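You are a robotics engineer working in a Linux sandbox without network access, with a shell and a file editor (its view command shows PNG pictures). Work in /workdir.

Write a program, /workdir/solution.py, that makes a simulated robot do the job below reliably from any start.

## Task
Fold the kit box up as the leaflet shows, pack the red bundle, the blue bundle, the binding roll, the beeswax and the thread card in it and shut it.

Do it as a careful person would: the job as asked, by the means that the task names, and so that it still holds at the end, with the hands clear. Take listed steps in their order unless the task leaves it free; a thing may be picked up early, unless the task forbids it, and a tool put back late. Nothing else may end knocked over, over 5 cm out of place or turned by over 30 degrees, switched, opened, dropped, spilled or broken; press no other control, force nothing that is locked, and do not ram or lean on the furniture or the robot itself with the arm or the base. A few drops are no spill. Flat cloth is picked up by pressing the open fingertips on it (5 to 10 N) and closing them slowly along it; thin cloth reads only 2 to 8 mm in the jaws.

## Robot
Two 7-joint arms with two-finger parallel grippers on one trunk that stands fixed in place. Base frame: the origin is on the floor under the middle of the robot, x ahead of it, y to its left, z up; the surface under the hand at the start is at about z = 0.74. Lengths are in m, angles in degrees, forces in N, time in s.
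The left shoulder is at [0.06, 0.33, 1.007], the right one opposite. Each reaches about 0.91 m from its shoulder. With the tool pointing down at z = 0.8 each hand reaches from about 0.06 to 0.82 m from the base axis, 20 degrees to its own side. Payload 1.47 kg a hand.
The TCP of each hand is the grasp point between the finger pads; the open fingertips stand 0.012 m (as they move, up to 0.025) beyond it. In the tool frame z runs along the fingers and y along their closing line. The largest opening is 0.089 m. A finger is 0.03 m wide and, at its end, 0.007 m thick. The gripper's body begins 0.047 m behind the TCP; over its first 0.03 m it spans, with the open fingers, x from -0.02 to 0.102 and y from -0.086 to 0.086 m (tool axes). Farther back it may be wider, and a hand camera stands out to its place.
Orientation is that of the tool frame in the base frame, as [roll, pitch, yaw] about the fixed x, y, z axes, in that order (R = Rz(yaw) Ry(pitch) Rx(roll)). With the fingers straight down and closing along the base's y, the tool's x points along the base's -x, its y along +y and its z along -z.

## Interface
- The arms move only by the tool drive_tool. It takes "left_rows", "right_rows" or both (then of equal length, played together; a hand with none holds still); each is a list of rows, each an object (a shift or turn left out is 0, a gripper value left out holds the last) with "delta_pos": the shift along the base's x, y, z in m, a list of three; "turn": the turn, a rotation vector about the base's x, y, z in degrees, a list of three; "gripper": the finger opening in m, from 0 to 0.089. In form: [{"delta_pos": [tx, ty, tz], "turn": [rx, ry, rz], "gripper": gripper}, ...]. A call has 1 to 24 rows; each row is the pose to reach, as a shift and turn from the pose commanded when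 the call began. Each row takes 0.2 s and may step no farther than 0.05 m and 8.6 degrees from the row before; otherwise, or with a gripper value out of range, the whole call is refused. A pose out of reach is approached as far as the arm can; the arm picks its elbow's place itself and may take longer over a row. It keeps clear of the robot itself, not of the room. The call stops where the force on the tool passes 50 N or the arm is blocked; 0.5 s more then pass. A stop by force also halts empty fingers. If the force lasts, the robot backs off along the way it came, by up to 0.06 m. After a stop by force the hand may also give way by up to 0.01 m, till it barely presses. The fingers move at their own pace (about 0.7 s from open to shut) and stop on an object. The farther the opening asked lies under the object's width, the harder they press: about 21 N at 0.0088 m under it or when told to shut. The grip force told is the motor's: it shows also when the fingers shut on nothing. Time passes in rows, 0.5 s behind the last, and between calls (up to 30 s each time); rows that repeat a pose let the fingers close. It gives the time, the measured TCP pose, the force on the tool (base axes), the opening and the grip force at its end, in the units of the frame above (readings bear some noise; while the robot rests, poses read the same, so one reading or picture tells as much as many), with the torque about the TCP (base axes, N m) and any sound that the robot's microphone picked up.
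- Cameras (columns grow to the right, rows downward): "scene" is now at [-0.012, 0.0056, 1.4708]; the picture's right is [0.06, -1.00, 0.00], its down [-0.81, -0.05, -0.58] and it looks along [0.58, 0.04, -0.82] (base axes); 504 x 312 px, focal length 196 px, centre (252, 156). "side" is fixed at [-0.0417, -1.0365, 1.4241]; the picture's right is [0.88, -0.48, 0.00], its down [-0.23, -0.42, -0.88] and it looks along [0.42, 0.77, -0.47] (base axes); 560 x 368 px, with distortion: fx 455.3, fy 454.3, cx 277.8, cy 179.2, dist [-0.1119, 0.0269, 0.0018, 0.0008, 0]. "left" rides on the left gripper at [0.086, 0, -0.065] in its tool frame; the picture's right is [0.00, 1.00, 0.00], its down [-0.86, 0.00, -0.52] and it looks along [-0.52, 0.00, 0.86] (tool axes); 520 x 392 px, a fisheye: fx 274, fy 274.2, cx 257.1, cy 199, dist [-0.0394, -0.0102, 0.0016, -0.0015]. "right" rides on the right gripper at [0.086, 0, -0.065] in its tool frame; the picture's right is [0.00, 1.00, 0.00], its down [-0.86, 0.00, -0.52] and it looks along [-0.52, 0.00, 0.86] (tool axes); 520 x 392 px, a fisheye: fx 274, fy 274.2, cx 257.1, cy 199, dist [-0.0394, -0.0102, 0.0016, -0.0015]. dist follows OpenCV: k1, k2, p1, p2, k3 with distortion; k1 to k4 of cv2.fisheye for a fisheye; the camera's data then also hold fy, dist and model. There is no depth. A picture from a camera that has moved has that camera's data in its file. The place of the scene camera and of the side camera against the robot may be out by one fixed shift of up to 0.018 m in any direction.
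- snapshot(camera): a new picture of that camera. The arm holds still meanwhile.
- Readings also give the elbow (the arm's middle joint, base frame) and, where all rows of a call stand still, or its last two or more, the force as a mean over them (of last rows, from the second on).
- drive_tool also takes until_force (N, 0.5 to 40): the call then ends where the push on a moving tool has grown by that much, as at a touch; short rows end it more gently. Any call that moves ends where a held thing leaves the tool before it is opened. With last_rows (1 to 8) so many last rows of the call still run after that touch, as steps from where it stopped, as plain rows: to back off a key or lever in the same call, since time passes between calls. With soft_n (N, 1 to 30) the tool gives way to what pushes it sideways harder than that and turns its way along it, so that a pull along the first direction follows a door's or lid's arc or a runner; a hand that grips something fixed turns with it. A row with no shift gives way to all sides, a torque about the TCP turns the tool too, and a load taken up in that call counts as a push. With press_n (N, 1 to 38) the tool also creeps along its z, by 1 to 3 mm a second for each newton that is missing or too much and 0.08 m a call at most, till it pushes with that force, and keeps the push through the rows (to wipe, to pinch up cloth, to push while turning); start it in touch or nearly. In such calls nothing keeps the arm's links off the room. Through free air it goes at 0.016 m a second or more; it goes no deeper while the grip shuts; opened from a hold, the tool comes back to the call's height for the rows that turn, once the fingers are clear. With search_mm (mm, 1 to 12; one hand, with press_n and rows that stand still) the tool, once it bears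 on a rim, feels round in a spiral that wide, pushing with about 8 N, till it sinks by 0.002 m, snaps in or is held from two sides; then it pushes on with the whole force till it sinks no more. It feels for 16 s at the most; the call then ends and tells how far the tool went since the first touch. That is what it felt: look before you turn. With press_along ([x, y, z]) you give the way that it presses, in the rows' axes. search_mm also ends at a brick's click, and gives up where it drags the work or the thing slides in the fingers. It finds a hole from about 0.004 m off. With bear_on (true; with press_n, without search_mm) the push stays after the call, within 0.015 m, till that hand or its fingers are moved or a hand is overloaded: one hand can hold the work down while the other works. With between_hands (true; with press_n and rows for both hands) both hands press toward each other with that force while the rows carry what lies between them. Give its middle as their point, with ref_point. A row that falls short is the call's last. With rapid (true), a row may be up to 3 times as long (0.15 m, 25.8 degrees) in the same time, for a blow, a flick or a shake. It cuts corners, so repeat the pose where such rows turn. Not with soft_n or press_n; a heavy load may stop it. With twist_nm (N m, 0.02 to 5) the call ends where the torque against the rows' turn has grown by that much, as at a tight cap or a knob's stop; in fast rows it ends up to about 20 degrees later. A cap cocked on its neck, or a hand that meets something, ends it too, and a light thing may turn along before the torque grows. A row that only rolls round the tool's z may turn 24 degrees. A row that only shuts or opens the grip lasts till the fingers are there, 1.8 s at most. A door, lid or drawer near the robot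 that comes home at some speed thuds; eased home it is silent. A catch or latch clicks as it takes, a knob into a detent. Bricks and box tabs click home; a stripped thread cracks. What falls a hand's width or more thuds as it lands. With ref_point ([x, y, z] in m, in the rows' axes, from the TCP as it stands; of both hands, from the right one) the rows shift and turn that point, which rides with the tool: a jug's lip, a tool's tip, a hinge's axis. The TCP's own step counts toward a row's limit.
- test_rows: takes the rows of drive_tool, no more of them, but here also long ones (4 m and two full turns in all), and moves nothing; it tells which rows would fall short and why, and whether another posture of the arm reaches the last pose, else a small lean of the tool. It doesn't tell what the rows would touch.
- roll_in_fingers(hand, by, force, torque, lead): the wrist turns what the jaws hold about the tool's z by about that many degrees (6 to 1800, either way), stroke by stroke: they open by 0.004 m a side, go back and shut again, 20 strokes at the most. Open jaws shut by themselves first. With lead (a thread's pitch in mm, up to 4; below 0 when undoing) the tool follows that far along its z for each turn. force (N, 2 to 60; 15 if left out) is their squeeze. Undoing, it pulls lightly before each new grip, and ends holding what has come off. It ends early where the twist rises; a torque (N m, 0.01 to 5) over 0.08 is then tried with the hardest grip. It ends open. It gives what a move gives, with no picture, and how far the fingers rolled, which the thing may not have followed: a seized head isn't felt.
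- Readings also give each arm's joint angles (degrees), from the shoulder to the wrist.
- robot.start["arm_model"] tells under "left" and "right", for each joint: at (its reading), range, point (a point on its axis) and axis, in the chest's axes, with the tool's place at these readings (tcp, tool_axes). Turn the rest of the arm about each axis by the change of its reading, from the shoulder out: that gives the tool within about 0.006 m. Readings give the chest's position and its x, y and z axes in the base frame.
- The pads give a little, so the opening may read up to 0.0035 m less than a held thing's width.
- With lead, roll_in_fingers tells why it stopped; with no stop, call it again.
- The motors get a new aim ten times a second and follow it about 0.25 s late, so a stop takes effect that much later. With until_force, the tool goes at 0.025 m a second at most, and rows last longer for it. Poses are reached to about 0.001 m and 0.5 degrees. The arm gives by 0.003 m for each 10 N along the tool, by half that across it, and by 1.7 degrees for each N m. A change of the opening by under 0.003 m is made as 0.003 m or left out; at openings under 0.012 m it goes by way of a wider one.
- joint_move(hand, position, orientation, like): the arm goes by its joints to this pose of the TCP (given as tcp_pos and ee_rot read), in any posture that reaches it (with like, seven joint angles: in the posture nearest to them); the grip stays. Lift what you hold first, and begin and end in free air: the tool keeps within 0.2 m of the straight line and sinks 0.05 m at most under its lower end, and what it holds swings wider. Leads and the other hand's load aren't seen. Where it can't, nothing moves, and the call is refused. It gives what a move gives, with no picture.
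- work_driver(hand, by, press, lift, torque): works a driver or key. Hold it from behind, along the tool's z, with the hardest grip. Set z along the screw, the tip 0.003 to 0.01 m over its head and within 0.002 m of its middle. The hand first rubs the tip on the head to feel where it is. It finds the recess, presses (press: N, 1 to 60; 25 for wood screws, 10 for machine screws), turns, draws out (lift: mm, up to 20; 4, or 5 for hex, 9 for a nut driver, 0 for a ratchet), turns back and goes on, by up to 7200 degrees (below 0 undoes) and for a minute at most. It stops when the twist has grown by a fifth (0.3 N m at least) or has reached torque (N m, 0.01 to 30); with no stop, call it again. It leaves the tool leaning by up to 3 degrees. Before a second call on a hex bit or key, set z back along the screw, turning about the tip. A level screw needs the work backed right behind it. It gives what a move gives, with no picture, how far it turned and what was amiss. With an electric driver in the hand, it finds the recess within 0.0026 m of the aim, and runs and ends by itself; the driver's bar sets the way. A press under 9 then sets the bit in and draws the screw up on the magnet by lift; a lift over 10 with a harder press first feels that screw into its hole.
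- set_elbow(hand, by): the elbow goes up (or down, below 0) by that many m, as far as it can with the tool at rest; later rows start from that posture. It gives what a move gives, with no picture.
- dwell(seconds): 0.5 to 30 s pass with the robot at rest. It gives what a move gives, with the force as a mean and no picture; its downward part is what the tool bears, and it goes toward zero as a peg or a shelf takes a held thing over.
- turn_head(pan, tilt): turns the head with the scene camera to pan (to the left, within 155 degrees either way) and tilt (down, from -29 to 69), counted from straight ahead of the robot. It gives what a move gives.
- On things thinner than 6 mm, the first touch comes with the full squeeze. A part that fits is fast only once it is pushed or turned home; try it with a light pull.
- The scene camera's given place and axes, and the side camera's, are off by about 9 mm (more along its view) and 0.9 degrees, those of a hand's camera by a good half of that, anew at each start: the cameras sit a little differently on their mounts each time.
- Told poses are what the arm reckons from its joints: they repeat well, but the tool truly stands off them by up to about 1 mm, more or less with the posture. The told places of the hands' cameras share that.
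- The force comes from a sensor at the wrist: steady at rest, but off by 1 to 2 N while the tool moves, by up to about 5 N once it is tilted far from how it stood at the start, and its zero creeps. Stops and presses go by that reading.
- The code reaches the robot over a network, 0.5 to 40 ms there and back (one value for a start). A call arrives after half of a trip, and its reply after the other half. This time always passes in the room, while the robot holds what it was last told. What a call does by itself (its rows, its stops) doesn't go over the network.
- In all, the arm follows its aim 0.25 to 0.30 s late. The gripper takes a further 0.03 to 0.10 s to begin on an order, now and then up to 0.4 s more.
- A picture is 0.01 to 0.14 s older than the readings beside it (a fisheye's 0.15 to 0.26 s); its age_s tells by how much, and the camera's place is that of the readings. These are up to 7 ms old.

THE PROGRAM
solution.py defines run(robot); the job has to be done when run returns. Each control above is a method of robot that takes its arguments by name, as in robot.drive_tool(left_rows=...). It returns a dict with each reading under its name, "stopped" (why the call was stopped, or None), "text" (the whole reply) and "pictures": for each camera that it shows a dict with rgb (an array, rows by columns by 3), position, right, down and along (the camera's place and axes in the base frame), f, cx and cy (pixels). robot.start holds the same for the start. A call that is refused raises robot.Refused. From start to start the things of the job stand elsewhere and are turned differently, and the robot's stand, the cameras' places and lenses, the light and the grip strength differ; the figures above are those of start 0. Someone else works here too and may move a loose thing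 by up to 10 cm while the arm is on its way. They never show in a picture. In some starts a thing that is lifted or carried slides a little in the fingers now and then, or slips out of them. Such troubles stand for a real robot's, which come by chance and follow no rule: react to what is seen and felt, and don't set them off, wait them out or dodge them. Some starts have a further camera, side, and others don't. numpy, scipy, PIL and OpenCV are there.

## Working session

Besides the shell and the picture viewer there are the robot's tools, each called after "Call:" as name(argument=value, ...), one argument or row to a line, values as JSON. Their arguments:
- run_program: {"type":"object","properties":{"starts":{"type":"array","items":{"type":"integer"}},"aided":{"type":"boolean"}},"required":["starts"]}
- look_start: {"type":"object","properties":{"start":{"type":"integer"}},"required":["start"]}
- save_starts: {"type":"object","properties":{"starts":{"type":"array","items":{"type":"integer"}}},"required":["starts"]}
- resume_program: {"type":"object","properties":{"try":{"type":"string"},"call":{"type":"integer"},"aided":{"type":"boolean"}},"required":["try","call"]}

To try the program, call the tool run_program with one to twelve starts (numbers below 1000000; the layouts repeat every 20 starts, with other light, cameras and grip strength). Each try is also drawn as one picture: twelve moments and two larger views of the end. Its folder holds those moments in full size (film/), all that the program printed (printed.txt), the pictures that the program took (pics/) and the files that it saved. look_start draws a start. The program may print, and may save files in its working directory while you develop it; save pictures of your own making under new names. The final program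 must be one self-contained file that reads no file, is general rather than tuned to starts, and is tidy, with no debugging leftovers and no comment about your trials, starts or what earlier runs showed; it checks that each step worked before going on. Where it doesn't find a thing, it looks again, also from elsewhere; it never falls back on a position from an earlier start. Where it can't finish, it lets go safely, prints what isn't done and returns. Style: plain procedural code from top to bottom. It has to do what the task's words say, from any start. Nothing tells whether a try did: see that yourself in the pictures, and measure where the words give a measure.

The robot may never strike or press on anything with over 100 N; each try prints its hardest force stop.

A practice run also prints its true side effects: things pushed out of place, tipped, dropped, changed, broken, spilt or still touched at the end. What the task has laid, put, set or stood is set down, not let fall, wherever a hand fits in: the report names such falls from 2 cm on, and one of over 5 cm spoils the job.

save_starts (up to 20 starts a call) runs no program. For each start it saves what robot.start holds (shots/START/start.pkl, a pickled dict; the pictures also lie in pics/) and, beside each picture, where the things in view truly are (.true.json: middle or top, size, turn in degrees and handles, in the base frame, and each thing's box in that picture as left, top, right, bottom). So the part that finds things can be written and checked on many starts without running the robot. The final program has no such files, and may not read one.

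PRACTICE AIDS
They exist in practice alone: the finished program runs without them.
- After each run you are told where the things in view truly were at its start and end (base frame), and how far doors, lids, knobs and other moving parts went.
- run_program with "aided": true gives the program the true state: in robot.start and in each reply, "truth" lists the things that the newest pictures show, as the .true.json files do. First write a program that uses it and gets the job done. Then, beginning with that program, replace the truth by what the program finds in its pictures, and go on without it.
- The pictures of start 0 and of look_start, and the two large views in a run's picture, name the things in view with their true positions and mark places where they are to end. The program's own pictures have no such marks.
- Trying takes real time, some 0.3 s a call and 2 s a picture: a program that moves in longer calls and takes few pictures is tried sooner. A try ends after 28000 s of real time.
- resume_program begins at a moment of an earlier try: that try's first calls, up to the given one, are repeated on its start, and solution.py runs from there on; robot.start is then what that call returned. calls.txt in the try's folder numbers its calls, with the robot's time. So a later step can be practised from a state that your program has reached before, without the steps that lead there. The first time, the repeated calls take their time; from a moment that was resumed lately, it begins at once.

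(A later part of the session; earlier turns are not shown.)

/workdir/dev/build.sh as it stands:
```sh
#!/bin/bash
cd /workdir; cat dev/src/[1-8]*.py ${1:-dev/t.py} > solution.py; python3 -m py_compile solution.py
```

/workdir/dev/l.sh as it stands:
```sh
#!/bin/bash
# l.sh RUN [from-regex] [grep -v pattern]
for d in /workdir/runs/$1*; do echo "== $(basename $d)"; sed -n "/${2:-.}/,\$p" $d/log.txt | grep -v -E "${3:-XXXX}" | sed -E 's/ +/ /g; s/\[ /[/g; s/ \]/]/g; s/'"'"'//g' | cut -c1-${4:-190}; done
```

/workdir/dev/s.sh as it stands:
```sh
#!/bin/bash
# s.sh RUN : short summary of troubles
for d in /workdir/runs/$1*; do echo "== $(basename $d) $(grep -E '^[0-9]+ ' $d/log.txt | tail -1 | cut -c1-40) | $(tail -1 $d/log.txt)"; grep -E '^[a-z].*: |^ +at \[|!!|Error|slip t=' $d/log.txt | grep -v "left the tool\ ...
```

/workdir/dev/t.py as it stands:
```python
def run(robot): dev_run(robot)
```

```bash
cd /workdir; dev/s.sh 053 190
```

```text
== 053_start80 15 shutting the lid t=1328.2 real=2118 | end 1448.2 real=2365
the front wall: the front walls tabs did not click home
 at [roll_front:1231, press_tabs_home:1190] 457.9
 !! 773.0 stopped in row 1 (right hand): the force on the tool passed its limit at 50 N (the readings are from []
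the near wing: the finger missed the edge of the near wing
 at [<lambda>:1440, fold_wing:1137, fold_up:1121, pry_up:1082] 777.1
 !! 849.9 stopped in row 1 (right hand): the force on the tool passed its limit at 50 N (the readings are from []
 !! 851.8 stopped in row 3 (right hand): the force on the tool passed its limit at 50 N (the readings are from []
the near wing: the finger missed the edge of the near wing
 at [<lambda>:1440, fold_wing:1137, fold_up:1121, pry_up:1082] 854.1
packing the blue bundle: the fingers missed the blue bundle
 at [<lambda>:1443, pack:1362, pick_up:834] 1191.8
== 053_start81 15 shutting the lid t=1037.4 real=1650 | end 1158.9 real=1885
== 053_start83 15 shutting the lid t=975.3 real=1557 | end 1096.4 real=1788
the far side: the fingers missed the beeswax
 at [clear_work_room:890, pick_up:834] 70.6
== 053_start84 15 shutting the lid t=1100.2 real=1769 | end 1221.6 real=2023
the far wing: the box does not slide to its place
 at [slide_box:1031] 629.2
== 053_start86 15 shutting the lid t=1027.9 real=1711 | end 1150.7 real=1951
== 053_start87 15 shutting the lid t=940.8 real=1500 | end 1059.3 real=1720
== 053_start90 15 shutting the lid t=926.3 real=1481 | end 1047.2 real=1708
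== 053_start91 15 shutting the lid t=1007.1 real=1679 | end 1125.6 real=1921
== 053_start93 15 shutting the lid t=1299.7 real=1994 | end 1420.0 real=2253
finding the blank: not to be found: binding roll
 at [study_blank:950, find_things:921] 76.8
the far side: the fingers missed the beeswax
 at [clear_work_room:890, pick_up:834] 154.1
the far wing: the box does not slide to its place
 at [slide_box:1031] 825.7
== 053_start94 15 shutting the lid t=1013.1 real=1644 | end 1265.0 real=2109
packing the thread card: the fingers missed the thread card
 at [<lambda>:1443, pack:1362, pick_up:834] 965.3
shutting the lid: the lid does not stay shut
 at [shut_lid:1345] 1136.8
 !! 1178.2 stopped in row 16 (right hand): the force on the tool passed its limit at 57 N (the readings are fro []
shutting the lid: the right hand stopped short (stopped in row 16 (right hand): the force on the tool passed its limit at 57 N (the readings are from after the stop))
 at [shut_lid:1326, move:206] 1178.2
shutting the lid: the box is lost from sight
 at [take_stock:994, inspect:981, recognise_box:971] 1209.9
 !! 1265.0 stopped in row 16 (right hand): the force on the tool passed its limit at 64 N (the readings are fro []
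shutting the lid: the right hand stopped short (stopped in row 16 (right hand): the force on the tool passed its limit at 64 N (the readings are from after the stop))
 at [shut_lid:1326, move:206] 1265.0
== 053_start95 15 shutting the lid t=1078.8 real=1768 | end 1200.3 real=2016
packing the beeswax: the fingers missed the beeswax
 at [<lambda>:1443, pack:1362, pick_up:834] 1000.3
== 053_start96 15 shutting the lid t=1058.2 real=1652 | end 1178.3 real=1885
the far wing: the finger missed the edge of the far wing
 at [<lambda>:1439, fold_wing:1137, fold_up:1121, pry_up:1082] 495.5
packing the binding roll: the binding roll is not where it was
 at [<lambda>:1443, pack:1362, pick_up:821, look_closely:782] 887.3
packing the binding roll: the binding roll is not where it was
 at [<lambda>:1443, pack:1362, pick_up:821, look_closely:782] 928.7
```

```bash
cd /workdir && dev/l.sh 053_start94 '^14 ' XXXX 260; dev/l.sh 053_start95 '^15 ' XXXX 260
```

```text
== 053_start94
14 packing the thread card t=953.7 real=1571
 spot#96 thread card 1.72 [0.77 -0.338] err [-1. 0.] -1 
 gripped t=965.3 r [263.8 -432.5 9.1] F [0.1 -0. -0.] 0.0337 
packing the thread card: the fingers missed the thread card
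 at [<lambda>:1443, pack:1362, pick_up:834] 965.3
 fit#100 297/8 0.74px at [0.496 0.088] 1.6 err [4.8 1.2] -1.4 fw=90(89) bw=-2(0) l=4(1) f=52(59) fs=95(89) fw=94(88) 
 spot#100 thread card 1.71 [0.679 -0.369] err [-2. -3.] 1 
 spot#101 thread card 1.71 [0.68 -0.366] err [-1. 0.] 1 
 gripped t=998.2 r [171. -458.9 5.1] F [0.2 0.2 -0.2] 0.0439 
 set t=1008.6 r [-38.9 50.5 6.3] F [-0.1 -0. 0.5] 0.0439 
 spot#102 thread card 1.49 [0.455 0.136] err [-1.2 -2.8] 0 
 lies off slot [0.7 0.9] 0.751
15 shutting the lid t=1013.1 real=1644
 fit#104 246/10 0.73px at [0.495 0.089] 1.9 err [3.9 1.9] -1.1 {lid: 1.1}
 grip t=1030.9 r [0.2 -329.1 20.2] F [0.2 -2.6 2.2] 0.0027 
 raise t=1046.5 r [-1.9 -86.9 243.6] F [-1.4 -0.9 1.6] 0.0031 
 true {flap: 29.5, back wall: 67.1} 
 lowered t=1049.5 r [-0.1 -223.6 201.3] F [-0.6 -1.9 1.1] 0.0031 
 true {lid: 24.1, flap: 64.6} 
 fit#108 910/10 0.75px at [0.497 0.088] 1.5 err [4.5 1.9] -1.5 fw=91(89) bw=15(17) l=13(11) f=57(58) fs=93(89) fw=90(88) {lid: 10.8, flap: 57.9, back wall: 17.2}
 fit#110 458/3 0.77px at [0.493 0.088] 2.2 err [1. 2.2] -0.8 
 pinned t=1079.1 l [0.9 92.9 49.7] F [-3.9 1.2 11.5] 0.0 
 shut t=1089.9 r [0.5 -35.9 115.8] F [-0.4 -0.8 1.] 0.0697 
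 true {lid: 47.1, wall top: 85.2} 
 shut 160 t=1094.4 r [1.4 -62.2 55.8] F [-0.3 0.9 5.1] 0.0717 
 true {lid: 74.1, back wall: 87.4} 
 tuck t=1100.3 l [-0.6 83.6 82.2] F [-0.2 5.1 0.9] 0.0 
 t=1100.3 r [1.7 -65. 55.4] F [0.1 -1.8 5.1] 0.0721 
 true {lid: 76.3, flap: 87.2, back wall: 85.5} 
 down t=1102.9 l [1.2 90.6 55.5] F [-1.2 6. 7.2] 0.0 
 t=1102.9 r [2.2 -64. 53.2] F [-2.2 -2.2 9.4] 0.0724 
 true {lid: 81.1, flap: 84.2} BOX [-0. -5.]
 shut t=1117.5 r [3.4 -63.9 45.4] F [0.3 0.4 7.4] 0.0728 
 true {lid: 87.2, flap: 43.7, back wall: 88.7} BOX [-0. -5.]
 !! 1118.3 stopped in row 2 (right hand): the held thing left the tool; the commanded pose is now the measured []
 fit#114 574/21 0.53px at [0.495 0.085] 1.6 err [2.2 2.] -0.4 bw=48(50) l=55(53) {lid: 53.0, flap: 46.1, back wall: 49.8}
shutting the lid: the lid does not stay shut
 at [shut_lid:1345] 1136.8
 fit#118 270/8 0.53px at [0.494 0.085] 2.0 err [1.2 2.] 0.0 bw=45(50) l=58(53) 
 fit#120 139/4 0.73px at [0.493 0.084] 1.9 err [-0.1 1.1] -0.1 
 pinned t=1168.0 l [2.2 93.2 49.7] F [-3.2 1.4 11.4] 0.0 
 !! 1178.2 stopped in row 16 (right hand): the force on the tool passed its limit at 57 N (the readings are fro []
shutting the lid: the right hand stopped short (stopped in row 16 (right hand): the force on the tool passed its limit at 57 N (the readings are from after the stop))
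 at [shut_lid:1326, move:206] 1178.2
 !! 1181.2 stopped in row 3 (right hand): the held thing left the tool; the commanded pose is now the measured []
 fit#124 201/8 0.70px at [0.5 0.099] 0.9 err [5.8 2.8] -0.1 bw=45(50) l=129(54) {far wing: 85.7}
 fit#128 223/54 0.52px at [0.497 0.099] 0.5 err [3. 2.9] -0.5 bw=47(49) l=47(52) {near side: 91.2}
 fit#128 103/21 0.75px at [0.499 0.076] 0.8 err [5.3 -19.8] -0.2 bw=120(49) l=54(52) 
shutting the lid: the box is lost from sight
 at [take_stock:994, inspect:981, recognise_box:971] 1209.9
 fit#132 241/28 0.57px at [0.495 0.098] 0.7 err [1.1 2.4] -0.3 bw=44(49) l=57(52) 
 fit#136 631/40 0.55px at [0.496 0.098] 0.5 err [1.9 2.3] -0.5 bw=48(49) l=53(52) 
 fit#138 137/0 0.51px at [0.495 0.096] 0.3 err [1. 0.2] -0.7 
 pinned t=1254.8 l [1.7 93.9 50.5] F [-4. 1.9 11.9] 0.0 
 !! 1265.0 stopped in row 16 (right hand): the force on the tool passed its limit at 64 N (the readings are fro []
shutting the lid: the right hand stopped short (stopped in row 16 (right hand): the force on the tool passed its limit at 64 N (the readings are from after the stop))
 at [shut_lid:1326, move:206] 1265.0
Traceback (most recent call last):
 File "solution.py", line 1517, in dev_run
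 if not carry_out(what, step): break
 File "solution.py", line 1428, in carry_out
 dev_trouble()
 File "solution.py", line 1529, in dev_trouble
 if DEV_TROUBLES[0] < 0: raise RuntimeError(enough)
RuntimeError: enough

end 1265.0 real=2109
== 053_start95
15 shutting the lid t=1078.8 real=1768
 fit#118 251/4 0.76px at [0.501 0.091] 1.6 err [2.5 2.3] -0.4 
 grip t=1094.0 r [-0.4 -329.8 17.2] F [-2.5 -4.1 2.5] 0.0032 
 raise t=1109.9 r [-1.8 -86.9 244.7] F [-2. 0.3 4.] 0.0032 
 true {flap: 32.3, back wall: 81.7} 
 lowered t=1112.9 r [-0.3 -223.8 202.8] F [-4.2 -1.7 4.2] 0.0032 
 true {flap: 68.2, lid: 4.8} 
 fit#122 869/10 0.75px at [0.504 0.09] 1.3 err [3.6 1.1] -0.7 fw=91(89) bw=27(30) l=4(-1) f=52(60) fs=93(89) fw=89(86) {flap: 60.3, lid: -1.1, back wall: 30.5}
 fit#124 426/1 0.55px at [0.502 0.09] 1.8 err [1.8 0.8] -0.2 
 pinned t=1143.1 l [1.2 93.5 49.8] F [-4.1 1.6 11.6] 0.0 
 shut t=1153.3 r [0.2 -37. 115.9] F [-0.1 0.1 1.1] 0.0699 
 true {lid: 46.2} 
 shut 160 t=1157.5 r [1. -63.7 55.4] F [0.6 1.1 4.2] 0.0716 
 true {lid: 68.7, back wall: 90.5, far wing: 87.3} 
 tuck t=1163.6 l [-1.3 83.8 81.9] F [-0.3 5.2 1.5] 0.0 
 t=1163.6 r [1. -67.8 53.9] F [-1.1 -4.2 4.4] 0.0713 
 true {flap: 98.7, lid: 74.7, back wall: 85.9} 
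 down t=1166.2 l [-1.3 89.1 52.4] F [-1. 4.3 2.9] 0.0 
 t=1166.2 r [0.9 -66.7 48.6] F [-0.7 -2.9 3.8] 0.0716 
 true {lid: 83.5, far back ear: 89.3} 
 shut t=1181.1 r [0.9 -65.2 43.7] F [-0.8 0.2 5.] 0.0708 
 true {lid: 92.8, back wall: 87.4} 
 fit#128 1077/7 0.75px at [0.504 0.091] 1.5 err [4.4 0.7] -0.5 bw=85(87) l=92(93) {flap: 86.8}
end 1200.3 real=2016
```

```bash
cd /workdir && for d in runs/053*; do echo "== $d"; sed -n '/^9 /,/^10 /p' $d/log.txt | grep -A1 -E 'raise' | grep true | tr -d "'" | tr '\n' ' '; sed -n '/^15 /,$p' $d/log.txt | grep -A1 -E 'raise' | grep true | tr -d "'"| head -1;  sed -n '/^15 /,$p' $d/log.txt | grep -B1 -m1 pinned | head -1 | sed -E 's/.*err/err/' | cut -c1-30 | tr '\n' ' ';  sed -n '/^15 /,$p' $d/log.txt | grep -m1 -A5 -E ' tuck' | sed -E 's/ +/ /g; s/\[ /[/g; s/ \]/]/g; s/t=[0-9.]+//; s/\] 0\.0[0-9]*/]/' | tr -d "'\n"; echo; done
```

```text
== runs/053_start80
      true {flap: 32.2, back wall: 82.6}        true {flap: 31.7, back wall: 83.2} 
err [2.3 2.3] -0.1    tuck  l [-2.7 82.1 81.3] F [-0.6 6. 0.8]   r [0.7 -66.5 54.9] F [-1.4 -4. 5.]  true {flap: 97.7, lid: 75.8, back wall: 85.4}  down  l [-2.6 87.3 52.4] F [-1.9 4.2 4.5]   r [1.4 -65.5 49.4] F [0.5 -2.5 4.1]  true {flap: 95.3, lid: 83.9, back wall: 86.5} 
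== runs/053_start81
      true {flap: 30.5, back wall: 82.8}        true {flap: 30.6, back wall: 83.8} 
err [ 4.  -0.2] 0.3    tuck  r [-1.8 83.6 82.3] F [1. 5.8 1.7]   l [0.9 -67.2 52.9] F [-1.1 -4.7 3.1]  true {flap: 99.8, lid: 75.3, back wall: 85.3}  down  r [-2. 88.4 52.5] F [0.1 5. 3.1]   l [1.2 -66.4 48.7] F [-0.7 -2.3 3.7]  true {flap: 101.1, lid: 83.7, back wall: 86.5} 
== runs/053_start83
      true {flap: 32.1, back wall: 83.5}        true {flap: 31.9, back wall: 83.9} 
err [2.4 0.6] -0.5    tuck  l [-2.3 83.7 82.7] F [0.1 5. 0.9]   r [1.1 -67.4 54.3] F [-1.6 -4.6 4.7]  true {flap: 98.6, lid: 74.4, back wall: 86.0}  down  l [-2.1 89.3 52.4] F [-0.2 3.8 2.9]   r [1.7 -66.3 49.1] F [-0.8 -3.1 4.1]  true {lid: 83.5, far front ear: 89.6} 
== runs/053_start84
      true {flap: 32.5, back wall: 83.4}        true {flap: 32.3, back wall: 84.2} 
err [ 1.8 -0.6] 0.2    tuck  l [-2.2 83.1 82.4] F [-0. 6. 1.3]   r [0.2 -67.8 52.9] F [-0.6 -4.3 4.4]  true {flap: 101.2, lid: 75.7, back wall: 85.4}  down  l [-1.6 89.2 52.8] F [0.2 4.4 2.5]   r [0.3 -66.5 48.1] F [-1.5 -4.2 5.3]  true {lid: 84.0, back wall: 86.6} 
== runs/053_start86
      true {flap: 32.6, back wall: 82.0}        true {flap: 32.4, back wall: 83.5} 
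err [-3.2  0.4] 0.9    tuck  l [-1. 83.2 83.1] F [0.6 5.6 1.4]   r [0.4 -66.4 54.3] F [-1. -3.3 3.9]  true {flap: 104.2, back wall: 85.9, lid: 74.3, near back ear: 91.4}  down  l [-0.8 88.7 52.6] F [0.2 4.2 2.4]   r [0.5 -65.7 48.8] F [0.1 -2.2 3.4]  true {flap: 102.9, back wall: 87.4, lid: 82.5, near back ear: 94.3} 
== runs/053_start87
      true {flap: 32.8, back wall: 83.3}        true {flap: 32.8, back wall: 82.9} 
err [0.4 0.3] -0.3    tuck  l [-1.5 83.1 81.7] F [-0.6 5.2 0.8]   r [1.1 -66.4 54.9] F [-2. -4.5 5.4]  true {flap: 99.8, lid: 75.4, back wall: 85.4, near back ear: 89.2}  down  l [-1.5 88.2 52.2] F [0.5 3.3 2.6]   r [1.2 -65.5 49.9] F [-0.6 -2.7 5.1]  true {flap: 98.6, lid: 83.6, back wall: 86.5} 
== runs/053_start90
      true {flap: 31.1, back wall: 83.3}        true {flap: 31.2, back wall: 83.2} 
err [ 2.8 -0.5] -0.9    tuck  l [-1.6 83.5 81.2] F [0.5 5.3 0.8]   r [0.6 -67.4 53.6] F [-1.7 -3.9 4.1]  true {flap: 99.7, lid: 75.2, far front ear: 89.6, back wall: 85.3}  down  l [-1.5 88.7 52.3] F [-1.6 4. 3.6]   r [0.8 -66.6 48.7] F [0.8 -1.5 3.2]  true {flap: 97.7, lid: 83.3, back wall: 86.4} 
== runs/053_start91
      true {flap: 32.5, back wall: 83.5}        true {flap: 32.8, back wall: 84.7} 
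err [1.4 1.1] -0.1    tuck  l [-2. 81.9 81.7] F [-0.4 6.3 1.8]   r [1.2 -67. 54.6] F [-1.6 -4.3 4.4]  true {flap: 103.9, lid: 76.0, back wall: 85.4}  down  l [-2.2 86.4 52.6] F [-0.8 4.3 4.]   r [1.9 -66.1 49.7] F [-0.6 -3. 5.3]  true {flap: 98.7, lid: 84.2, back wall: 86.6} BOX [-1. -5.]
== runs/053_start93
      true {flap: 28.3, back wall: 82.6}        true {flap: 28.5, back wall: 84.9} 
err [0.8 0.9] -0.5    tuck  l [-1.3 83.8 81.] F [-0.8 5.9 2.]   r [0.6 -67.3 53.5] F [-0.6 -3.4 3.4]  true {flap: 98.7, near back ear: 89.2, back wall: 85.4, lid: 76.0}  down  l [-0.8 89. 52.2] F [-1.8 4.9 4.6]   r [1. -67.4 48.6] F [0.2 -3.2 3.7]  true {flap: 96.6, back wall: 86.5, lid: 84.1} 
== runs/053_start94
      true {flap: 31.2, back wall: 78.6}        true {flap: 29.5, back wall: 67.1} 
err [1.  2.2] -0.8    tuck  l [-0.6 83.6 82.2] F [-0.2 5.1 0.9]   r [1.7 -65. 55.4] F [0.1 -1.8 5.1]  true {lid: 76.3, flap: 87.2, back wall: 85.5}  down  l [1.2 90.6 55.5] F [-1.2 6. 7.2]   r [2.2 -64. 53.2] F [-2.2 -2.2 9.4]  true {lid: 81.1, flap: 84.2} BOX [-0. -5.]
== runs/053_start95
      true {flap: 32.5, back wall: 83.1}        true {flap: 32.3, back wall: 81.7} 
err [1.8 0.8] -0.2    tuck  l [-1.3 83.8 81.9] F [-0.3 5.2 1.5]   r [1. -67.8 53.9] F [-1.1 -4.2 4.4]  true {flap: 98.7, lid: 74.7, back wall: 85.9}  down  l [-1.3 89.1 52.4] F [-1. 4.3 2.9]   r [0.9 -66.7 48.6] F [-0.7 -2.9 3.8]  true {lid: 83.5, far back ear: 89.3} 
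== runs/053_start96
      true {flap: 32.5, back wall: 84.6}        true {flap: 32.8, back wall: 81.5} 
err [2.6 0.7] -0.7    tuck  l [-1.4 83.2 83.9] F [-0.7 6.4 1.7]   r [0.4 -67.5 53.8] F [-1.5 -5. 3.8]  true {flap: 100.6, lid: 75.2, back wall: 85.3}  down  l [-1.3 88.8 53.5] F [-0.2 5.4 1.4]   r [0.4 -66.9 48.4] F [-0.1 -2.9 3.1]  true {flap: 102.4, lid: 83.7, back wall: 86.5} 
```

```bash
cd /workdir && dev/l.sh 053_start87 '^1 ' 'spot|preload|lifted' 230 | sed -n '1,/^5 /p'
```

```text
== 053_start87
1 the far side t=30.1 real=50
 gripped t=47.2 r [40. -408.4 4.7] F [0.2 -0. 0.] 0.044 
 set t=54.2 r [50.3 -455.8 3.5] F [-1.4 -0.2 3.2] 0.044 
 fit#12 237/0 0.76px at [0.529 0.083] -4.9 err [-0.8 -0.3] 0.1 
 fit#14 254/0 0.74px at [0.485 0.086] -0.2 err [-1.3 -1.] -0.2 
 fit#16 247/0 0.52px at [0.484 0.086] -0.1 err [-1.6 -1.2] -0.1 
 pried t=104.0 l [116.7 -2.5 43.2] F [7.8 1.7 5.8] 0.0 
 overfolded t=120.9 l [64.8 -4.5 26.2] F [1.6 1. 9.] 0.0 
 true {far front ear: -12.0, far back ear: -12.0, far side: 140.3} BOX [-1. 5.]
 fit#20 593/0 0.50px at [0.482 0.085] 0.7 err [-1.6 -1.8] -0.3 fs=83(83) ffe=-2(-1) fbe=-1(-1) {far front ear: -0.7, far back ear: -0.8, far side: 82.8}
2 the near side t=137.1 real=206
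 fit#22 179/0 0.64px at [0.483 0.087] 0.5 err [-0.8 -0.] -0.5 
 pried t=172.4 r [-105.7 4.7 45.9] F [0.2 0. 0.4] 0.0 
 overfolded t=189.3 r [-61.3 5.5 24.3] F [-5. -2.8 7.6] 0.0 
 true {near front ear: -20.6, near back ear: -20.5, near side: 143.5} 
 fit#26 635/14 0.74px at [0.492 0.086] 1.1 err [3.6 -1.5] -0.9 fs=89(83) ffe=3(-1) fbe=-1(-1) nfe=-12(-8) nbe=-7(-8) {near front ear: -7.8, near back ear: -7.8, near side: 84.6}
 fit#28 182/0 0.81px at [0.489 0.089] 1.5 err [1.5 1.] -0.5 
 overfolded t=240.2 r [-58.5 4.2 15.4] F [-5.4 -4. 10.2] 0.0 
 true {near front ear: -72.3, near back ear: -72.3, near side: 158.8} 
 fit#32 733/3 0.73px at [0.489 0.087] 1.7 err [1.6 -1.8] -0.3 fs=87(83) ffe=1(-1) fbe=-2(-1) nfe=-40(-40) nbe=-43(-40) {near front ear: -40.3, near back ear: -40.3, near side: 94.6}
3 the back ears t=258.1 real=397
 fit#34 279/10 1.02px at [0.489 0.087] 1.8 err [1.8 -2.1] -0.2 
 ear t=289.4 r [63.6 -63.6 11.5] F [-0.2 -0.7 -0.5] 0.0 
 true {far back ear: 153.1, far side: 79.5} 
 ear t=307.1 r [-64.4 -65.5 11.9] F [0.7 -0. 0.4] 0.0 
 true {near back ear: 157.1, near side: 87.3} 
 fit#38 785/0 0.52px at [0.487 0.089] 3.0 err [-1. -1.4] 0.0 fs=80(79) ffe=-2(-1) nfe=-39(-40) {near back ear: 91.7, far back ear: 89.7}
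4 the front ears t=321.3 real=502
 fit#40 236/2 0.73px at [0.488 0.089] 3.1 err [-0.3 -0.6] 0.1 
 ear t=352.0 l [63.8 64.9 13.] F [-0.2 0.3 0.1] 0.0 
 true {far front ear: 150.1} 
 ear t=369.7 l [-64. 65.1 12.] F [0.7 -0.1 0.] 0.0 
 true {near front ear: 159.2} 
 fit#44 692/0 0.50px at [0.488 0.088] 3.2 err [-1.5 -0.6] 0.2 fs=79(79) {near front ear: 92.9, far front ear: 87.5}
5 the front wall t=384.5 real=607
```

```bash
cd /workdir && dev/l.sh 053_start84 '^5 ' 'spot|preload|lifted|drag' 200 | sed -n '1,/^7 /p'
```

```text
== 053_start84
5 the front wall t=400.0 real=643
 fit#46 262/0 0.49px at [0.435 0.086] 2.4 err [0.2 -1.8] 0.4 
 pried t=431.0 l [0.8 171.8 45.2] F [-1.9 6.2 6.4] 0.0 
 fit#47 105/0 0.49px at [0.437 0.087] 3.0 err [0.9 -0.3] 0.0 {inner wall: 23.3, wall top: 4.5}
 up t=442.2 l [40.8 93. 69.4] F [0.3 0.9 2.3] 0.04 
 true {inner wall: 49.2, wall top: 16.1, front wall: 80.8} 
 squeezed t=452.5 l [41.6 91.1 26.] F [-2.5 -4.6 11.8] 0.0151 
 true {inner wall: 123.8, wall top: 40.2, front wall: 90.4, near front ear: 89.8, far side: 86.8} 
 press t=469.1 r [-60.8 90.1 53.6] F [-0.8 0.8 28.6] 0.0 
 t=469.1 l [40.9 93.6 23.] F [1.5 -0. 2.8] 0.0092 
 true {inner wall: 118.5, wall top: 61.0, far front ear: 90.0, far side: 88.0, near side: 88.0} 
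 true {inner wall: 100.3, wall top: 80.1} 
 seated t=481.8 l [39.5 94.2 9.9] F [0.1 -0.2 0.2] 0.0304 
 t=481.8 r [-61. 88.7 50.9] F [-1. 0. 29.] 0.0 
 true {inner wall: 92.3, wall top: 88.1, far side: 89.2, near side: 89.2} 
 fit#51 628/94 0.75px at [0.476 0.068] 32.2 err [2.5 -5.5] -0.8 fw=81(89) fs=91(89) {wall top: 86.8}
 fit#51 727/19 0.51px at [0.474 0.072] 32.7 err [0.7 -1.] -0.3 fw=88(89) fs=92(89) 
6 the far wing t=497.6 real=839
 gripped t=518.9 r [157.7 -290.9 7.2] F [-0.1 0.1 -0.2] 0.0439 
 set t=527.1 r [-13.5 -435.6 6.1] F [-0.4 -0.1 1.1] 0.0439 
 fit#55 213/3 0.50px at [0.475 0.072] 32.6 err [1.9 -0.7] -0.4 
 !! 548.6 stopped in row 4 (right hand): the held thing left the tool; the commanded pose is now the measured []
 !! 558.1 stopped in row 2 (left hand): the held thing left the tool; the commanded pose is now the measured o []
 fit#57 294/4 0.51px at [0.444 0.085] 13.2 err [2.3 -0.1] -0.8 fw=89(89) fs=95(89) 
 fit#59 223/0 0.50px at [0.444 0.085] 13.4 err [2.1 -0.3] -0.6 
 fit#61 280/0 0.50px at [0.443 0.085] 6.9 err [2.1 -1.6] -0.1 fw=89(89) fs=95(89) 
 fit#63 224/2 0.48px at [0.443 0.086] 6.9 err [2.3 -1.5] -0.1 
 !! 591.4 stopped in row 7 (left hand): the held thing left the tool; the commanded pose is now the measured o []
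 !! 593.8 stopped in row 2 (left hand): the held thing left the tool; the commanded pose is now the measured o []
 fit#65 275/1 0.50px at [0.445 0.086] 3.5 err [2.8 -0.9] -0.5 fw=89(89) fs=95(89) 
 fit#67 223/2 0.50px at [0.445 0.086] 3.7 err [2.6 -0.9] -0.3 
 !! 609.8 stopped in row 2 (left hand): the held thing left the tool; the commanded pose is now the measured o []
 fit#69 276/1 0.50px at [0.445 0.086] 2.5 err [2.6 -1.4] -0.5 fw=89(89) fs=94(89) 
 fit#71 224/0 0.26px at [0.445 0.085] 2.6 err [2.8 -1.7] -0.4 
 !! 625.8 stopped in row 2 (left hand): the held thing left the tool; the commanded pose is now the measured o []
 fit#73 280/1 0.50px at [0.444 0.085] 1.7 err [2.5 -1.8] -0.3 fw=89(89) fs=94(89) 
the far wing: the box does not slide to its place
 at [slide_box:1031] 629.2
 fit#77 343/15 0.52px at [0.445 0.086] 1.5 err [3.5 -1.2] -0.5 fw=90(89) fs=94(89) 
 fit#79 253/0 0.50px at [0.441 0.085] 2.4 err [-1.2 -1.6] 0.4 
 pried t=672.1 r [107. -241.7 35.6] F [9. -2.4 6.5] 0.0 
 overfolded t=689.2 r [66. -239.4 15.1] F [0.6 -0.6 5.1] 0.0 
 true {far wing: 147.4} 
 fit#83 735/6 0.75px at [0.445 0.086] 1.2 err [1.9 -1.2] -0.8 fw=88(89) fs=94(89) fw=90(87) {far wing: 87.2}
7 the near wing t=704.7 real=1161
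```

```bash
cd /workdir && cat dev/lib.py dev/sub.py dev/resume.py; grep -h -A1 overfolded runs/053*/log.txt | grep -oE "'(far|near) (side|wing)': [0-9.]+|'flap': [0-9.]+" | tr -d "'" | sort | awk -F': ' '{a[$1]=a[$1]" "$2} END{for(k in a) print k":"a[k]}'
```

```text
import glob, pickle, time, sys
exec(''.join(open(f).read() for f in sorted(glob.glob('/workdir/dev/src/[1-8]*.py'))), globals())
def reset():
    rig.holding = None
    rig.balance = {h: (np.zeros(2), 110.) for h in HANDS}; rig.mount = {h: np.zeros(6) for h in HANDS}; table.top = 0.74
    box.middle, box.turn, box.mirror, box.folds = vec(0.5, 0), 0., 1, dict.fromkeys(PANELS, 0.); box.hidden = set(); box.guesses = []
PAL = np.array([(0,0,0),(90,90,90),(60,90,140),(255,255,150),(190,150,100),(255,255,255),(255,0,0),(0,200,255),(200,255,0),(255,130,0),(160,0,255)], np.uint8)
def tile(ims, c=4, s=0.75):
    ims = list(ims)
    while len(ims) % c: ims.append(ims[0] * 0)
    m = np.vstack([np.hstack(ims[i:i + c]) for i in range(0, len(ims), c)])
    cv2.imwrite('/workdir/pics/v.png', cv2.resize(m, None, fx=s, fy=s, interpolation=cv2.INTER_AREA)[..., ::-1])
def overlay(v):
    im = np.ascontiguousarray(v.shot['rgb']).copy(); n, f, p, nr = outline_points(v); o = nearest_edges(v, p, nr, 3)
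    for q, k in zip(p, o): cv2.circle(im, tuple(np.round(q * 16).astype(int).tolist()), 20, (0, 255, 0) if abs(k) < 1.5 else (255, 0, 0), -1, cv2.LINE_AA, 4)
    return im
def load(run):
    D = pickle.load(open(f'/workdir/runs/{run}/data.pkl', 'rb')); reset()
    return D
def view_at(D, k, true=False):
    d = D['data'][k]; dev_restore(copy.deepcopy(d['state'])); return as_view(d['hand'], d['view'])
def true_folds(D, *ks):
    out = {}
    for d in D['data'][:max(ks) + 1]:
        for t in d['truth'] or []:
            if 'now' in t and t['name'].startswith('kit'): out[dev_name(t['name'])] = t['now']
    return out
def sub(f,*pairs):
    f='/workdir/dev/src/'+f; s=open(f).read()
    for a,b in zip(pairs[::2],pairs[1::2]):
        assert a in s,(f,a); s=s.replace(a,b)
    open(f,'w').write(s)
def cut(f,a,b,new=''):
    f='/workdir/dev/src/'+f; s=open(f).read(); i=s.index(a); j=s.index(b,i) if b else len(s); open(f,'w').write(s[:i]+new+s[j:])
# usage: resume.py RUN k|#pic [last] [body-file]  -> writes dev/t.py, prints the call number
import sys, pickle, re, subprocess
run, k = sys.argv[1], sys.argv[2]; last = sys.argv[3] if len(sys.argv) > 3 else 99
D = pickle.load(open(f'/workdir/runs/{run}/data.pkl', 'rb'))
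calls = [l.split() for l in open(f'/workdir/runs/{run}/calls.txt').read().strip().split('\n')]
calls = [c for c in calls if c[0].isdigit()]
if k[0] == '#':
    m = D['data'][int(k[1:])]; first = [x['k'] for x in D['marks'] if x['step'] == m['step']][0]
else:
    first = int(k); m = [m for m in D['marks'] if m['k'] == first][0]
body = open(sys.argv[4]).read() + '\n' if len(sys.argv) > 4 else ''
pre = 'STEPS[%d] = ("x", experiment); globals().update(clear_work_room=lambda: None, slide_box=lambda s: None); DEV_TROUBLES[0] = 0; ' % first if body else ''
open('/workdir/dev/t.py', 'w').write(body + f"def run(robot): {pre}dev_run(robot, {first}, {last}, '{pickle.dumps(m['state']).hex()}')\n")
subprocess.run('/workdir/dev/build.sh')
print('time', m['time'], [' '.join(c) for c in calls if abs(float(c[1]) - m['time']) < 0.25 and c[3] != 'snapshot'])
near side: 139.7 140.8 141.3 141.3 141.4 141.8 142.1 142.2 142.3 142.5 143.5 143.7 157.7 158.6 158.8 26.3
far wing: 144.7 144.8 145.2 145.5 145.7 146.2 147.0 147.1 147.3 147.4 148.9 149.5 9.4
far side: 139.3 140.0 140.3 140.3 140.3 140.5 140.5 140.5 140.6 140.9 140.9 141.0 146.8 148.3 156.9
flap: 102.4 102.5 103.2 103.5 103.5 103.5 104.2 104.4 104.7 104.7 104.9 105.4
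near wing: 147.9 148.2 149.1 149.3 150.1 150.5 150.9 151.0 151.5 151.6 152.0 153.1 158.5 158.8 159.4 159.6 161.1 161.6 161.7 162.0 162.3 162.6 163.7
```

```bash
cd /workdir && dev/l.sh 053_start80 '^5 ' 'spot' 170 | sed -n '1,/^8 /p' | cut -c1-170
```

```text
== 053_start80
5 the front wall t=374.4 real=598
 fit#45 271/0 0.73px at [0.474 0.086] 2.0 err [-0.3 -0.5] 0.0 
 preload t=397.7 l [1.9 205.1 0.] F [-2.3 6. 11.] 0.0 
 preload t=398.9 l [1.8 204.3 -0.2] F [-1.1 11.8 10.7] 0.0 
 preload t=400.0 l [1.7 203.5 -0.1] F [2.5 14.3 1.6] 0.0 
 preload t=401.2 l [1.3 203. -0.1] F [2.3 15.3 1.6] 0.0 
 lifted t=403.3 l [0.9 197.7 21.5] F [0.6 13.6 2.9] 0.0 
 pried t=405.6 l [1.1 172.8 45.6] F [-0.9 6.9 7.5] 0.0 
 fit#46 139/0 0.51px at [0.475 0.087] 2.2 err [-0.6 1.] 0.2 {inner wall: 20.4, wall top: 7.0}
 up t=417.2 l [40.1 93.2 66.6] F [-0. -0.3 -0.4] 0.0429 
 true 
 squeezed t=426.5 l [40.1 93. 21.7] F [-0.1 -2.6 -0.2] 0.0032 
 true {far front ear: 89.4} 
 press t=439.2 r [-54.3 84.3 46.5] F [1.8 -1.8 29.8] 0.0 
 t=439.2 l [40.3 93.9 21.5] F [-1.8 0.5 -0.3] 0.0029 
 true {near front ear: 98.1, near side: 92.0} 
 drag t=440.4 l [40.1 93.6 21.2] F [-5.5 1.7 5.5] 0.0032 
 drag t=441.5 l [39.8 93.6 20.6] F [-9.2 2.5 10.8] 0.0032 
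 drag t=442.6 l [38.9 93.5 17.1] F [-10.1 1.9 11.4] 0.0032 
 drag t=443.8 l [37.9 93.3 13.1] F [-11.4 2.7 10.6] 0.0032 
 drag t=444.9 l [37.5 93.3 9.4] F [-12.6 2.9 10.3] 0.0032 
 drag t=446.0 l [37.4 93.4 9.] F [-12.7 2.3 13.2] 0.0032 
 drag t=447.2 l [37.4 93.3 9.] F [-16.1 4.8 20.8] 0.0032 
 true {far front ear: 90.5, far side: 92.0} 
the front wall: the front walls tabs did not click home
 at [roll_front:1231, press_tabs_home:1190] 457.9
 fit#50 408/1 0.50px at [0.476 0.081] 2.1 err [0.1 0.7] 0.1 fs=85(92) {near front ear: 91.2, far front ear: 87.9}
 fit#54 698/0 0.50px at [0.476 0.08] 2.2 err [0. -0.1] 0.2 iw=31(20) fs=85(83) {far side: 82.9, near side: 84.1}
 fit#56 236/0 0.49px at [0.476 0.08] 2.4 err [-0.3 -0.2] 0.4 
 !! 513.4 stopped in row 2 (left hand): the held thing left the tool; the commanded pose is now the measured o []
 fit#58 259/0 0.26px at [0.474 0.084] 0.6 err [-0.3 0.2] 0.6 iw=35(20) fs=85(83) 
 fit#60 218/2 1.06px at [0.475 0.085] 0.9 err [1. 1.4] 0.9 
 fit#61 122/2 0.58px at [0.477 0.088] 1.2 err [0.9 2.] 1.2 
 up t=540.0 l [40. 92.3 68.4] F [-0.6 1.4 2.4] 0.0403 
 true {inner wall: 54.1, wall top: 23.2, front wall: 68.7} 
 squeezed t=549.8 l [41. 90.8 22.2] F [0.9 -2.8 2.7] 0.0091 
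 true {inner wall: 121.7, wall top: 57.4, near front ear: 90.0, front wall: 90.6, far front ear: 90.0, far side: 87.6} 
 press t=561.7 r [-60.3 89.7 54.] F [-1.6 -1.3 30.3] 0.0 
 t=561.7 l [40.9 93.2 22.2] F [1.3 0.2 1.9] 0.0091 
 true {inner wall: 118.7, wall top: 60.8, near side: 88.0} 
 drag t=562.9 l [40.9 93.2 22.1] F [-1.8 1.6 8.3] 0.0091 
 drag t=564.0 l [41.2 93.6 20.9] F [-4. 2.4 12.9] 0.0091 
 drag t=565.1 l [40.8 93.2 20.] F [-5.5 2.7 16.3] 0.0096 heard: click, click
 true {inner wall: 98.7, wall top: 81.8, far side: 88.9} 
 seated t=574.6 l [39. 94.1 4.5] F [-0. -0.1 -0.1] 0.0304 
 t=574.6 r [-60.2 88.5 51.2] F [-0.2 -0.7 29.5] 0.0 
 true {inner wall: 92.8, wall top: 87.7, near side: 89.1} 
 elbow 588.2 right [34. -35. -52.] -> [-20. -26. -1.] [0.5 0.3 -0.4] 
 fit#65 666/5 0.75px at [0.495 0.076] 12.7 err [2.8 0.1] -0.3 fw=86(89) fs=94(89) {wall top: 86.3, front wall: 89.4}
6 the far wing t=594.0 real=997
 fit#67 223/1 0.51px at [0.494 0.076] 13.0 err [2.5 -0.] -0.0 
 !! 614.3 stopped in row 2 (left hand): the held thing left the tool; the commanded pose is now the measured o []
 fit#69 282/2 0.52px at [0.473 0.085] 2.9 err [2.8 0.1] -0.1 fw=88(89) fs=94(89) 
 fit#71 234/1 0.73px at [0.473 0.085] 3.1 err [2.6 -0.1] 0.1 
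 !! 629.9 stopped in row 2 (left hand): the held thing left the tool; the commanded pose is now the measured o []
 fit#73 271/0 0.50px at [0.473 0.085] 1.9 err [1.7 -0.] -0.1 fw=88(89) fs=94(89) 
 fit#75 201/0 0.50px at [0.469 0.084] 2.6 err [-2.1 -0.7] 0.6 
 preload t=652.5 r [134.1 -239.5 0.1] F [8.5 0.2 3.5] 0.0 
 preload t=653.7 r [133.7 -239.6 0.2] F [15.5 1.3 0.8] 0.0 
 lifted t=655.8 r [126.3 -241.3 15.4] F [15.2 -0.4 -0.2] 0.0 
 pried t=658.9 r [101.3 -239.5 28.7] F [0. -0.2 0.] 0.0 
 overfolded t=675.9 r [64.5 -239.5 11.8] F [0.3 0.4 -0.2] 0.0 
 true {far wing: 9.4} 
 fit#79 751/4 0.99px at [0.473 0.086] 1.4 err [2.1 -0.2] -0.6 fw=87(89) fs=94(89) 
 fit#81 169/0 0.88px at [0.469 0.085] 2.0 err [-1.7 -1.1] 0.0 
 preload t=714.5 r [136.4 -238.8 0.6] F [8.8 0.5 3.9] 0.0 
 preload t=715.7 r [136.1 -238.8 2.8] F [15.4 1.6 2.6] 0.0 
 lifted t=717.8 r [123.4 -239. 17.9] F [13.8 0.8 2.2] 0.0 
 pried t=720.1 r [105.1 -238.9 32.5] F [7.2 -0.2 3.8] 0.0 
 overfolded t=737.1 r [66.7 -240. 16.1] F [1.3 -0.3 5.3] 0.0 
 true {far wing: 144.8} 
 fit#85 750/6 0.75px at [0.473 0.087] 1.0 err [2.1 0.] 0.0 fw=87(89) fs=94(89) fw=88(86) {far wing: 85.6}
7 the near wing t=752.6 real=1259
 fit#87 261/2 1.02px at [0.472 0.087] 1.3 err [0.7 -0.3] 0.3 
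 !! 773.0 stopped in row 1 (right hand): the force on the tool passed its limit at 50 N (the readings are from []
 preload t=774.8 r [-135.1 -239.1 0.1] F [-10.8 -2.9 19.] 0.0 
 preload t=776.0 r [-125.9 -240. 0.1] F [-3.8 -0.1 3.3] 0.0 
 preload t=777.1 r [-115.5 -239.9 0.2] F [-5.6 -0.7 4.3] 0.0 
the near wing: the finger missed the edge of the near wing
 at [<lambda>:1440, fold_wing:1137, fold_up:1121, pry_up:1082] 777.1
 fit#91 306/8 0.82px at [0.491 0.087] 4.2 err [3.4 1.3] -0.8 fw=90(89) fs=95(89) fw=88(86) 
 fit#95 757/6 0.76px at [0.49 0.086] 4.5 err [1.9 0.2] -0.5 fw=87(89) fs=93(89) fw=88(86) 
 fit#97 232/1 0.51px at [0.491 0.086] 4.6 err [2.5 0.1] -0.4 
 !! 828.0 stopped in row 2 (left hand): the held thing left the tool; the commanded pose is now the measured o []
 fit#99 272/1 0.52px at [0.474 0.085] 0.3 err [2.1 -0.] -0.7 fw=88(89) fs=94(89) fw=88(86) 
 fit#101 248/2 1.23px at [0.472 0.085] 0.5 err [0.1 -0.3] -0.5 
 !! 849.9 stopped in row 1 (right hand): the force on the tool passed its limit at 50 N (the readings are from []
 !! 851.8 stopped in row 3 (right hand): the force on the tool passed its limit at 50 N (the readings are from []
 preload t=851.8 r [-136.2 -239.4 0.3] F [-12.1 -6. 25.6] 0.0 
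 preload t=853.0 r [-119.9 -239.7 4.6] F [-0. 0.1 0.1] 0.0 
 preload t=854.1 r [-101.7 -239.6 5.1] F [0.1 -0.1 0.] 0.0 
the near wing: the finger missed the edge of the near wing
 at [<lambda>:1440, fold_wing:1137, fold_up:1121, pry_up:1082] 854.1
 fit#105 362/16 0.74px at [0.48 0.082] 0.9 err [2.2 1.2] -0.1 fw=90(89) fs=94(89) fw=88(86) nw=42(0) 
 fit#109 788/6 0.76px at [0.479 0.081] 1.0 err [1.3 0.1] 0.0 fw=87(89) fs=94(89) fw=88(86) 
 fit#111 231/1 0.50px at [0.48 0.081] 1.1 err [1.7 0.1] 0.1 
 !! 906.8 stopped in row 2 (left hand): the held thing left the tool; the commanded pose is now the measured o []
 fit#113 271/2 0.52px at [0.475 0.085] -0.1 err [1.7 -0.8] -0.1 fw=88(89) fs=94(89) fw=87(86) 
 fit#115 252/1 1.21px at [0.473 0.085] 0.1 err [-0. -0.6] 0.1 
 preload t=931.0 r [-133.3 -238.8 0.1] F [-8.9 -1.1 15.4] 0.0 
 preload t=932.1 r [-129.5 -239.6 0.1] F [-8.6 1.7 5.3] 0.0 
 preload t=933.2 r [-127.8 -240. 0.1] F [-13.9 1.3 5.6] 0.0 
 preload t=934.4 r [-126.2 -240.5 0.3] F [-15.1 -0.1 4.5] 0.0 
 lifted t=936.5 r [-124.4 -242.1 15.4] F [-15.8 -0.7 -0.1] 0.0 
 pried t=938.9 r [-97.5 -240.1 38.7] F [-0. -0. -0.1] 0.0 
 overfolded t=955.9 r [-63.4 -240. 14.5] F [-2. -0.2 5.] 0.0 
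 true {near wing: 150.9} 
 fit#119 745/8 0.99px at [0.474 0.087] 0.5 err [1.6 -0.3] -0.5 fw=87(89) fs=94(89) fw=89(86) 
 fit#121 275/3 1.02px at [0.473 0.087] 0.6 err [0.7 -0.2] -0.4 {near wing: 89.4}
 overfolded t=1003.9 r [-62.6 -240.4 9.6] F [-1.5 -0.6 5.4] 0.0 
 true {near wing: 163.7} 
 fit#125 744/4 0.99px at [0.474 0.087] 0.3 err [1.6 -0.5] 0.3 fw=87(89) fs=94(89) fw=89(86) 
8 the flap t=1019.6 real=1644
```

```bash
cd /workdir && awk '$2>768 && $2<778' runs/053_start80/calls.txt | cut -c1-220; awk '$2>846 && $2<853' runs/053_start80/calls.txt | cut -c1-220; for d in runs/053*; do echo -n "$(basename $d) "; sed -n '/^7 /,/^8 /p' $d/log.txt | grep -m1 preload | sed -E 's/ +/ /g'; done; for d in runs/053*; do echo -n "$(basename $d) "; sed -n '/^2 /,/^3 /p' $d/log.txt | grep -m1 preload | sed -E 's/ +/ /g'; done
```

```text
520 769.3 s drive_tool
521 770.7 s drive_tool
522 771.7 s dwell
523 773.0 s drive_tool
524 773.7 s drive_tool
525 774.8 s drive_tool
526 776.0 s drive_tool
527 777.1 s drive_tool
580 846.2 s drive_tool
581 847.6 s drive_tool
582 848.6 s dwell
583 849.9 s drive_tool
584 850.7 s drive_tool
585 851.8 s drive_tool
053_start80  preload t=774.8 r [-135.1 -239.1 0.1] F [-10.8 -2.9 19. ] 0.0 
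053_start81  preload t=669.1 l [-132.3 -238.9 -1. ] F [-8.5 -0.5 14.2] 0.0 
053_start83  preload t=613.0 r [-135.7 -238.6 -0.1] F [-10.6 -1.3 17.6] 0.0 
053_start84  preload t=728.4 r [-134.4 -239.6 -0.7] F [-9.2 -0.5 15.8] 0.0 
053_start86  preload t=664.0 r [-135.6 -239.2 -0.4] F [-10.2 -2.1 17.5] 0.0 
053_start87  preload t=583.0 r [-135.2 -238.7 -0.4] F [-10.1 -0.9 17.5] 0.0 
053_start90  preload t=557.8 r [-135.6 -239. -0.8] F [-9.3 -0.8 16.2] 0.0 
053_start91  preload t=644.4 r [-135.1 -238.9 0.1] F [-9.5 -0.8 16.2] 0.0 
053_start93  preload t=925.3 r [-133.7 -240. 0. ] F [-8.7 -0.8 14.2] 0.0 
053_start94  preload t=627.5 r [-134.2 -238.8 0. ] F [-10.2 -0.4 17.5] 0.0 
053_start95  preload t=673.1 r [-134.5 -238.9 -0.6] F [-9.4 -1.2 15.7] 0.0 
053_start96  preload t=649.9 r [-135.5 -239. -0.5] F [-9.9 -0.9 17.1] 0.0 
053_start80  preload t=213.4 r [-145.9 5.8 0.1] F [-5.8 -1.4 9.8] 0.0 
053_start81  preload t=234.4 l [-145.7 6.1 -1.2] F [-5.3 -1.5 9.5] 0.0 
053_start83  preload t=211.8 r [-146. 6.6 -0.2] F [-5.9 -1.8 10.9] 0.0 
053_start84  preload t=224.2 r [-147.2 6.6 -0.6] F [-6.1 -2. 10.6] 0.0 
053_start86  preload t=239.7 r [-146.7 7.1 -0.2] F [-5.8 -2. 10.7] 0.0 
053_start87  preload t=162.3 r [-146. 6.8 -0.4] F [-5.4 -1.4 10.6] 0.0 
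053_start90  preload t=208.2 r [-146.2 6.7 -0.9] F [-5.5 -1.1 9.3] 0.0 
053_start91  preload t=233.1 r [-145.4 6.6 0.1] F [-5.3 -1.3 9.4] 0.0 
053_start93  preload t=387.1 r [-144.3 7.3 0.1] F [-5. -1.5 9.2] 0.0 
053_start94  preload t=287.9 r [-145.3 5.9 0.7] F [-6. -1.2 9.8] 0.0 
053_start95  preload t=257.7 r [-145.9 6.7 -0.6] F [-5.9 -1.5 10.3] 0.0 
053_start96  preload t=205.7 r [-147.3 6.2 -0.7] F [-5.9 -1.5 11. ] 0.0 
```

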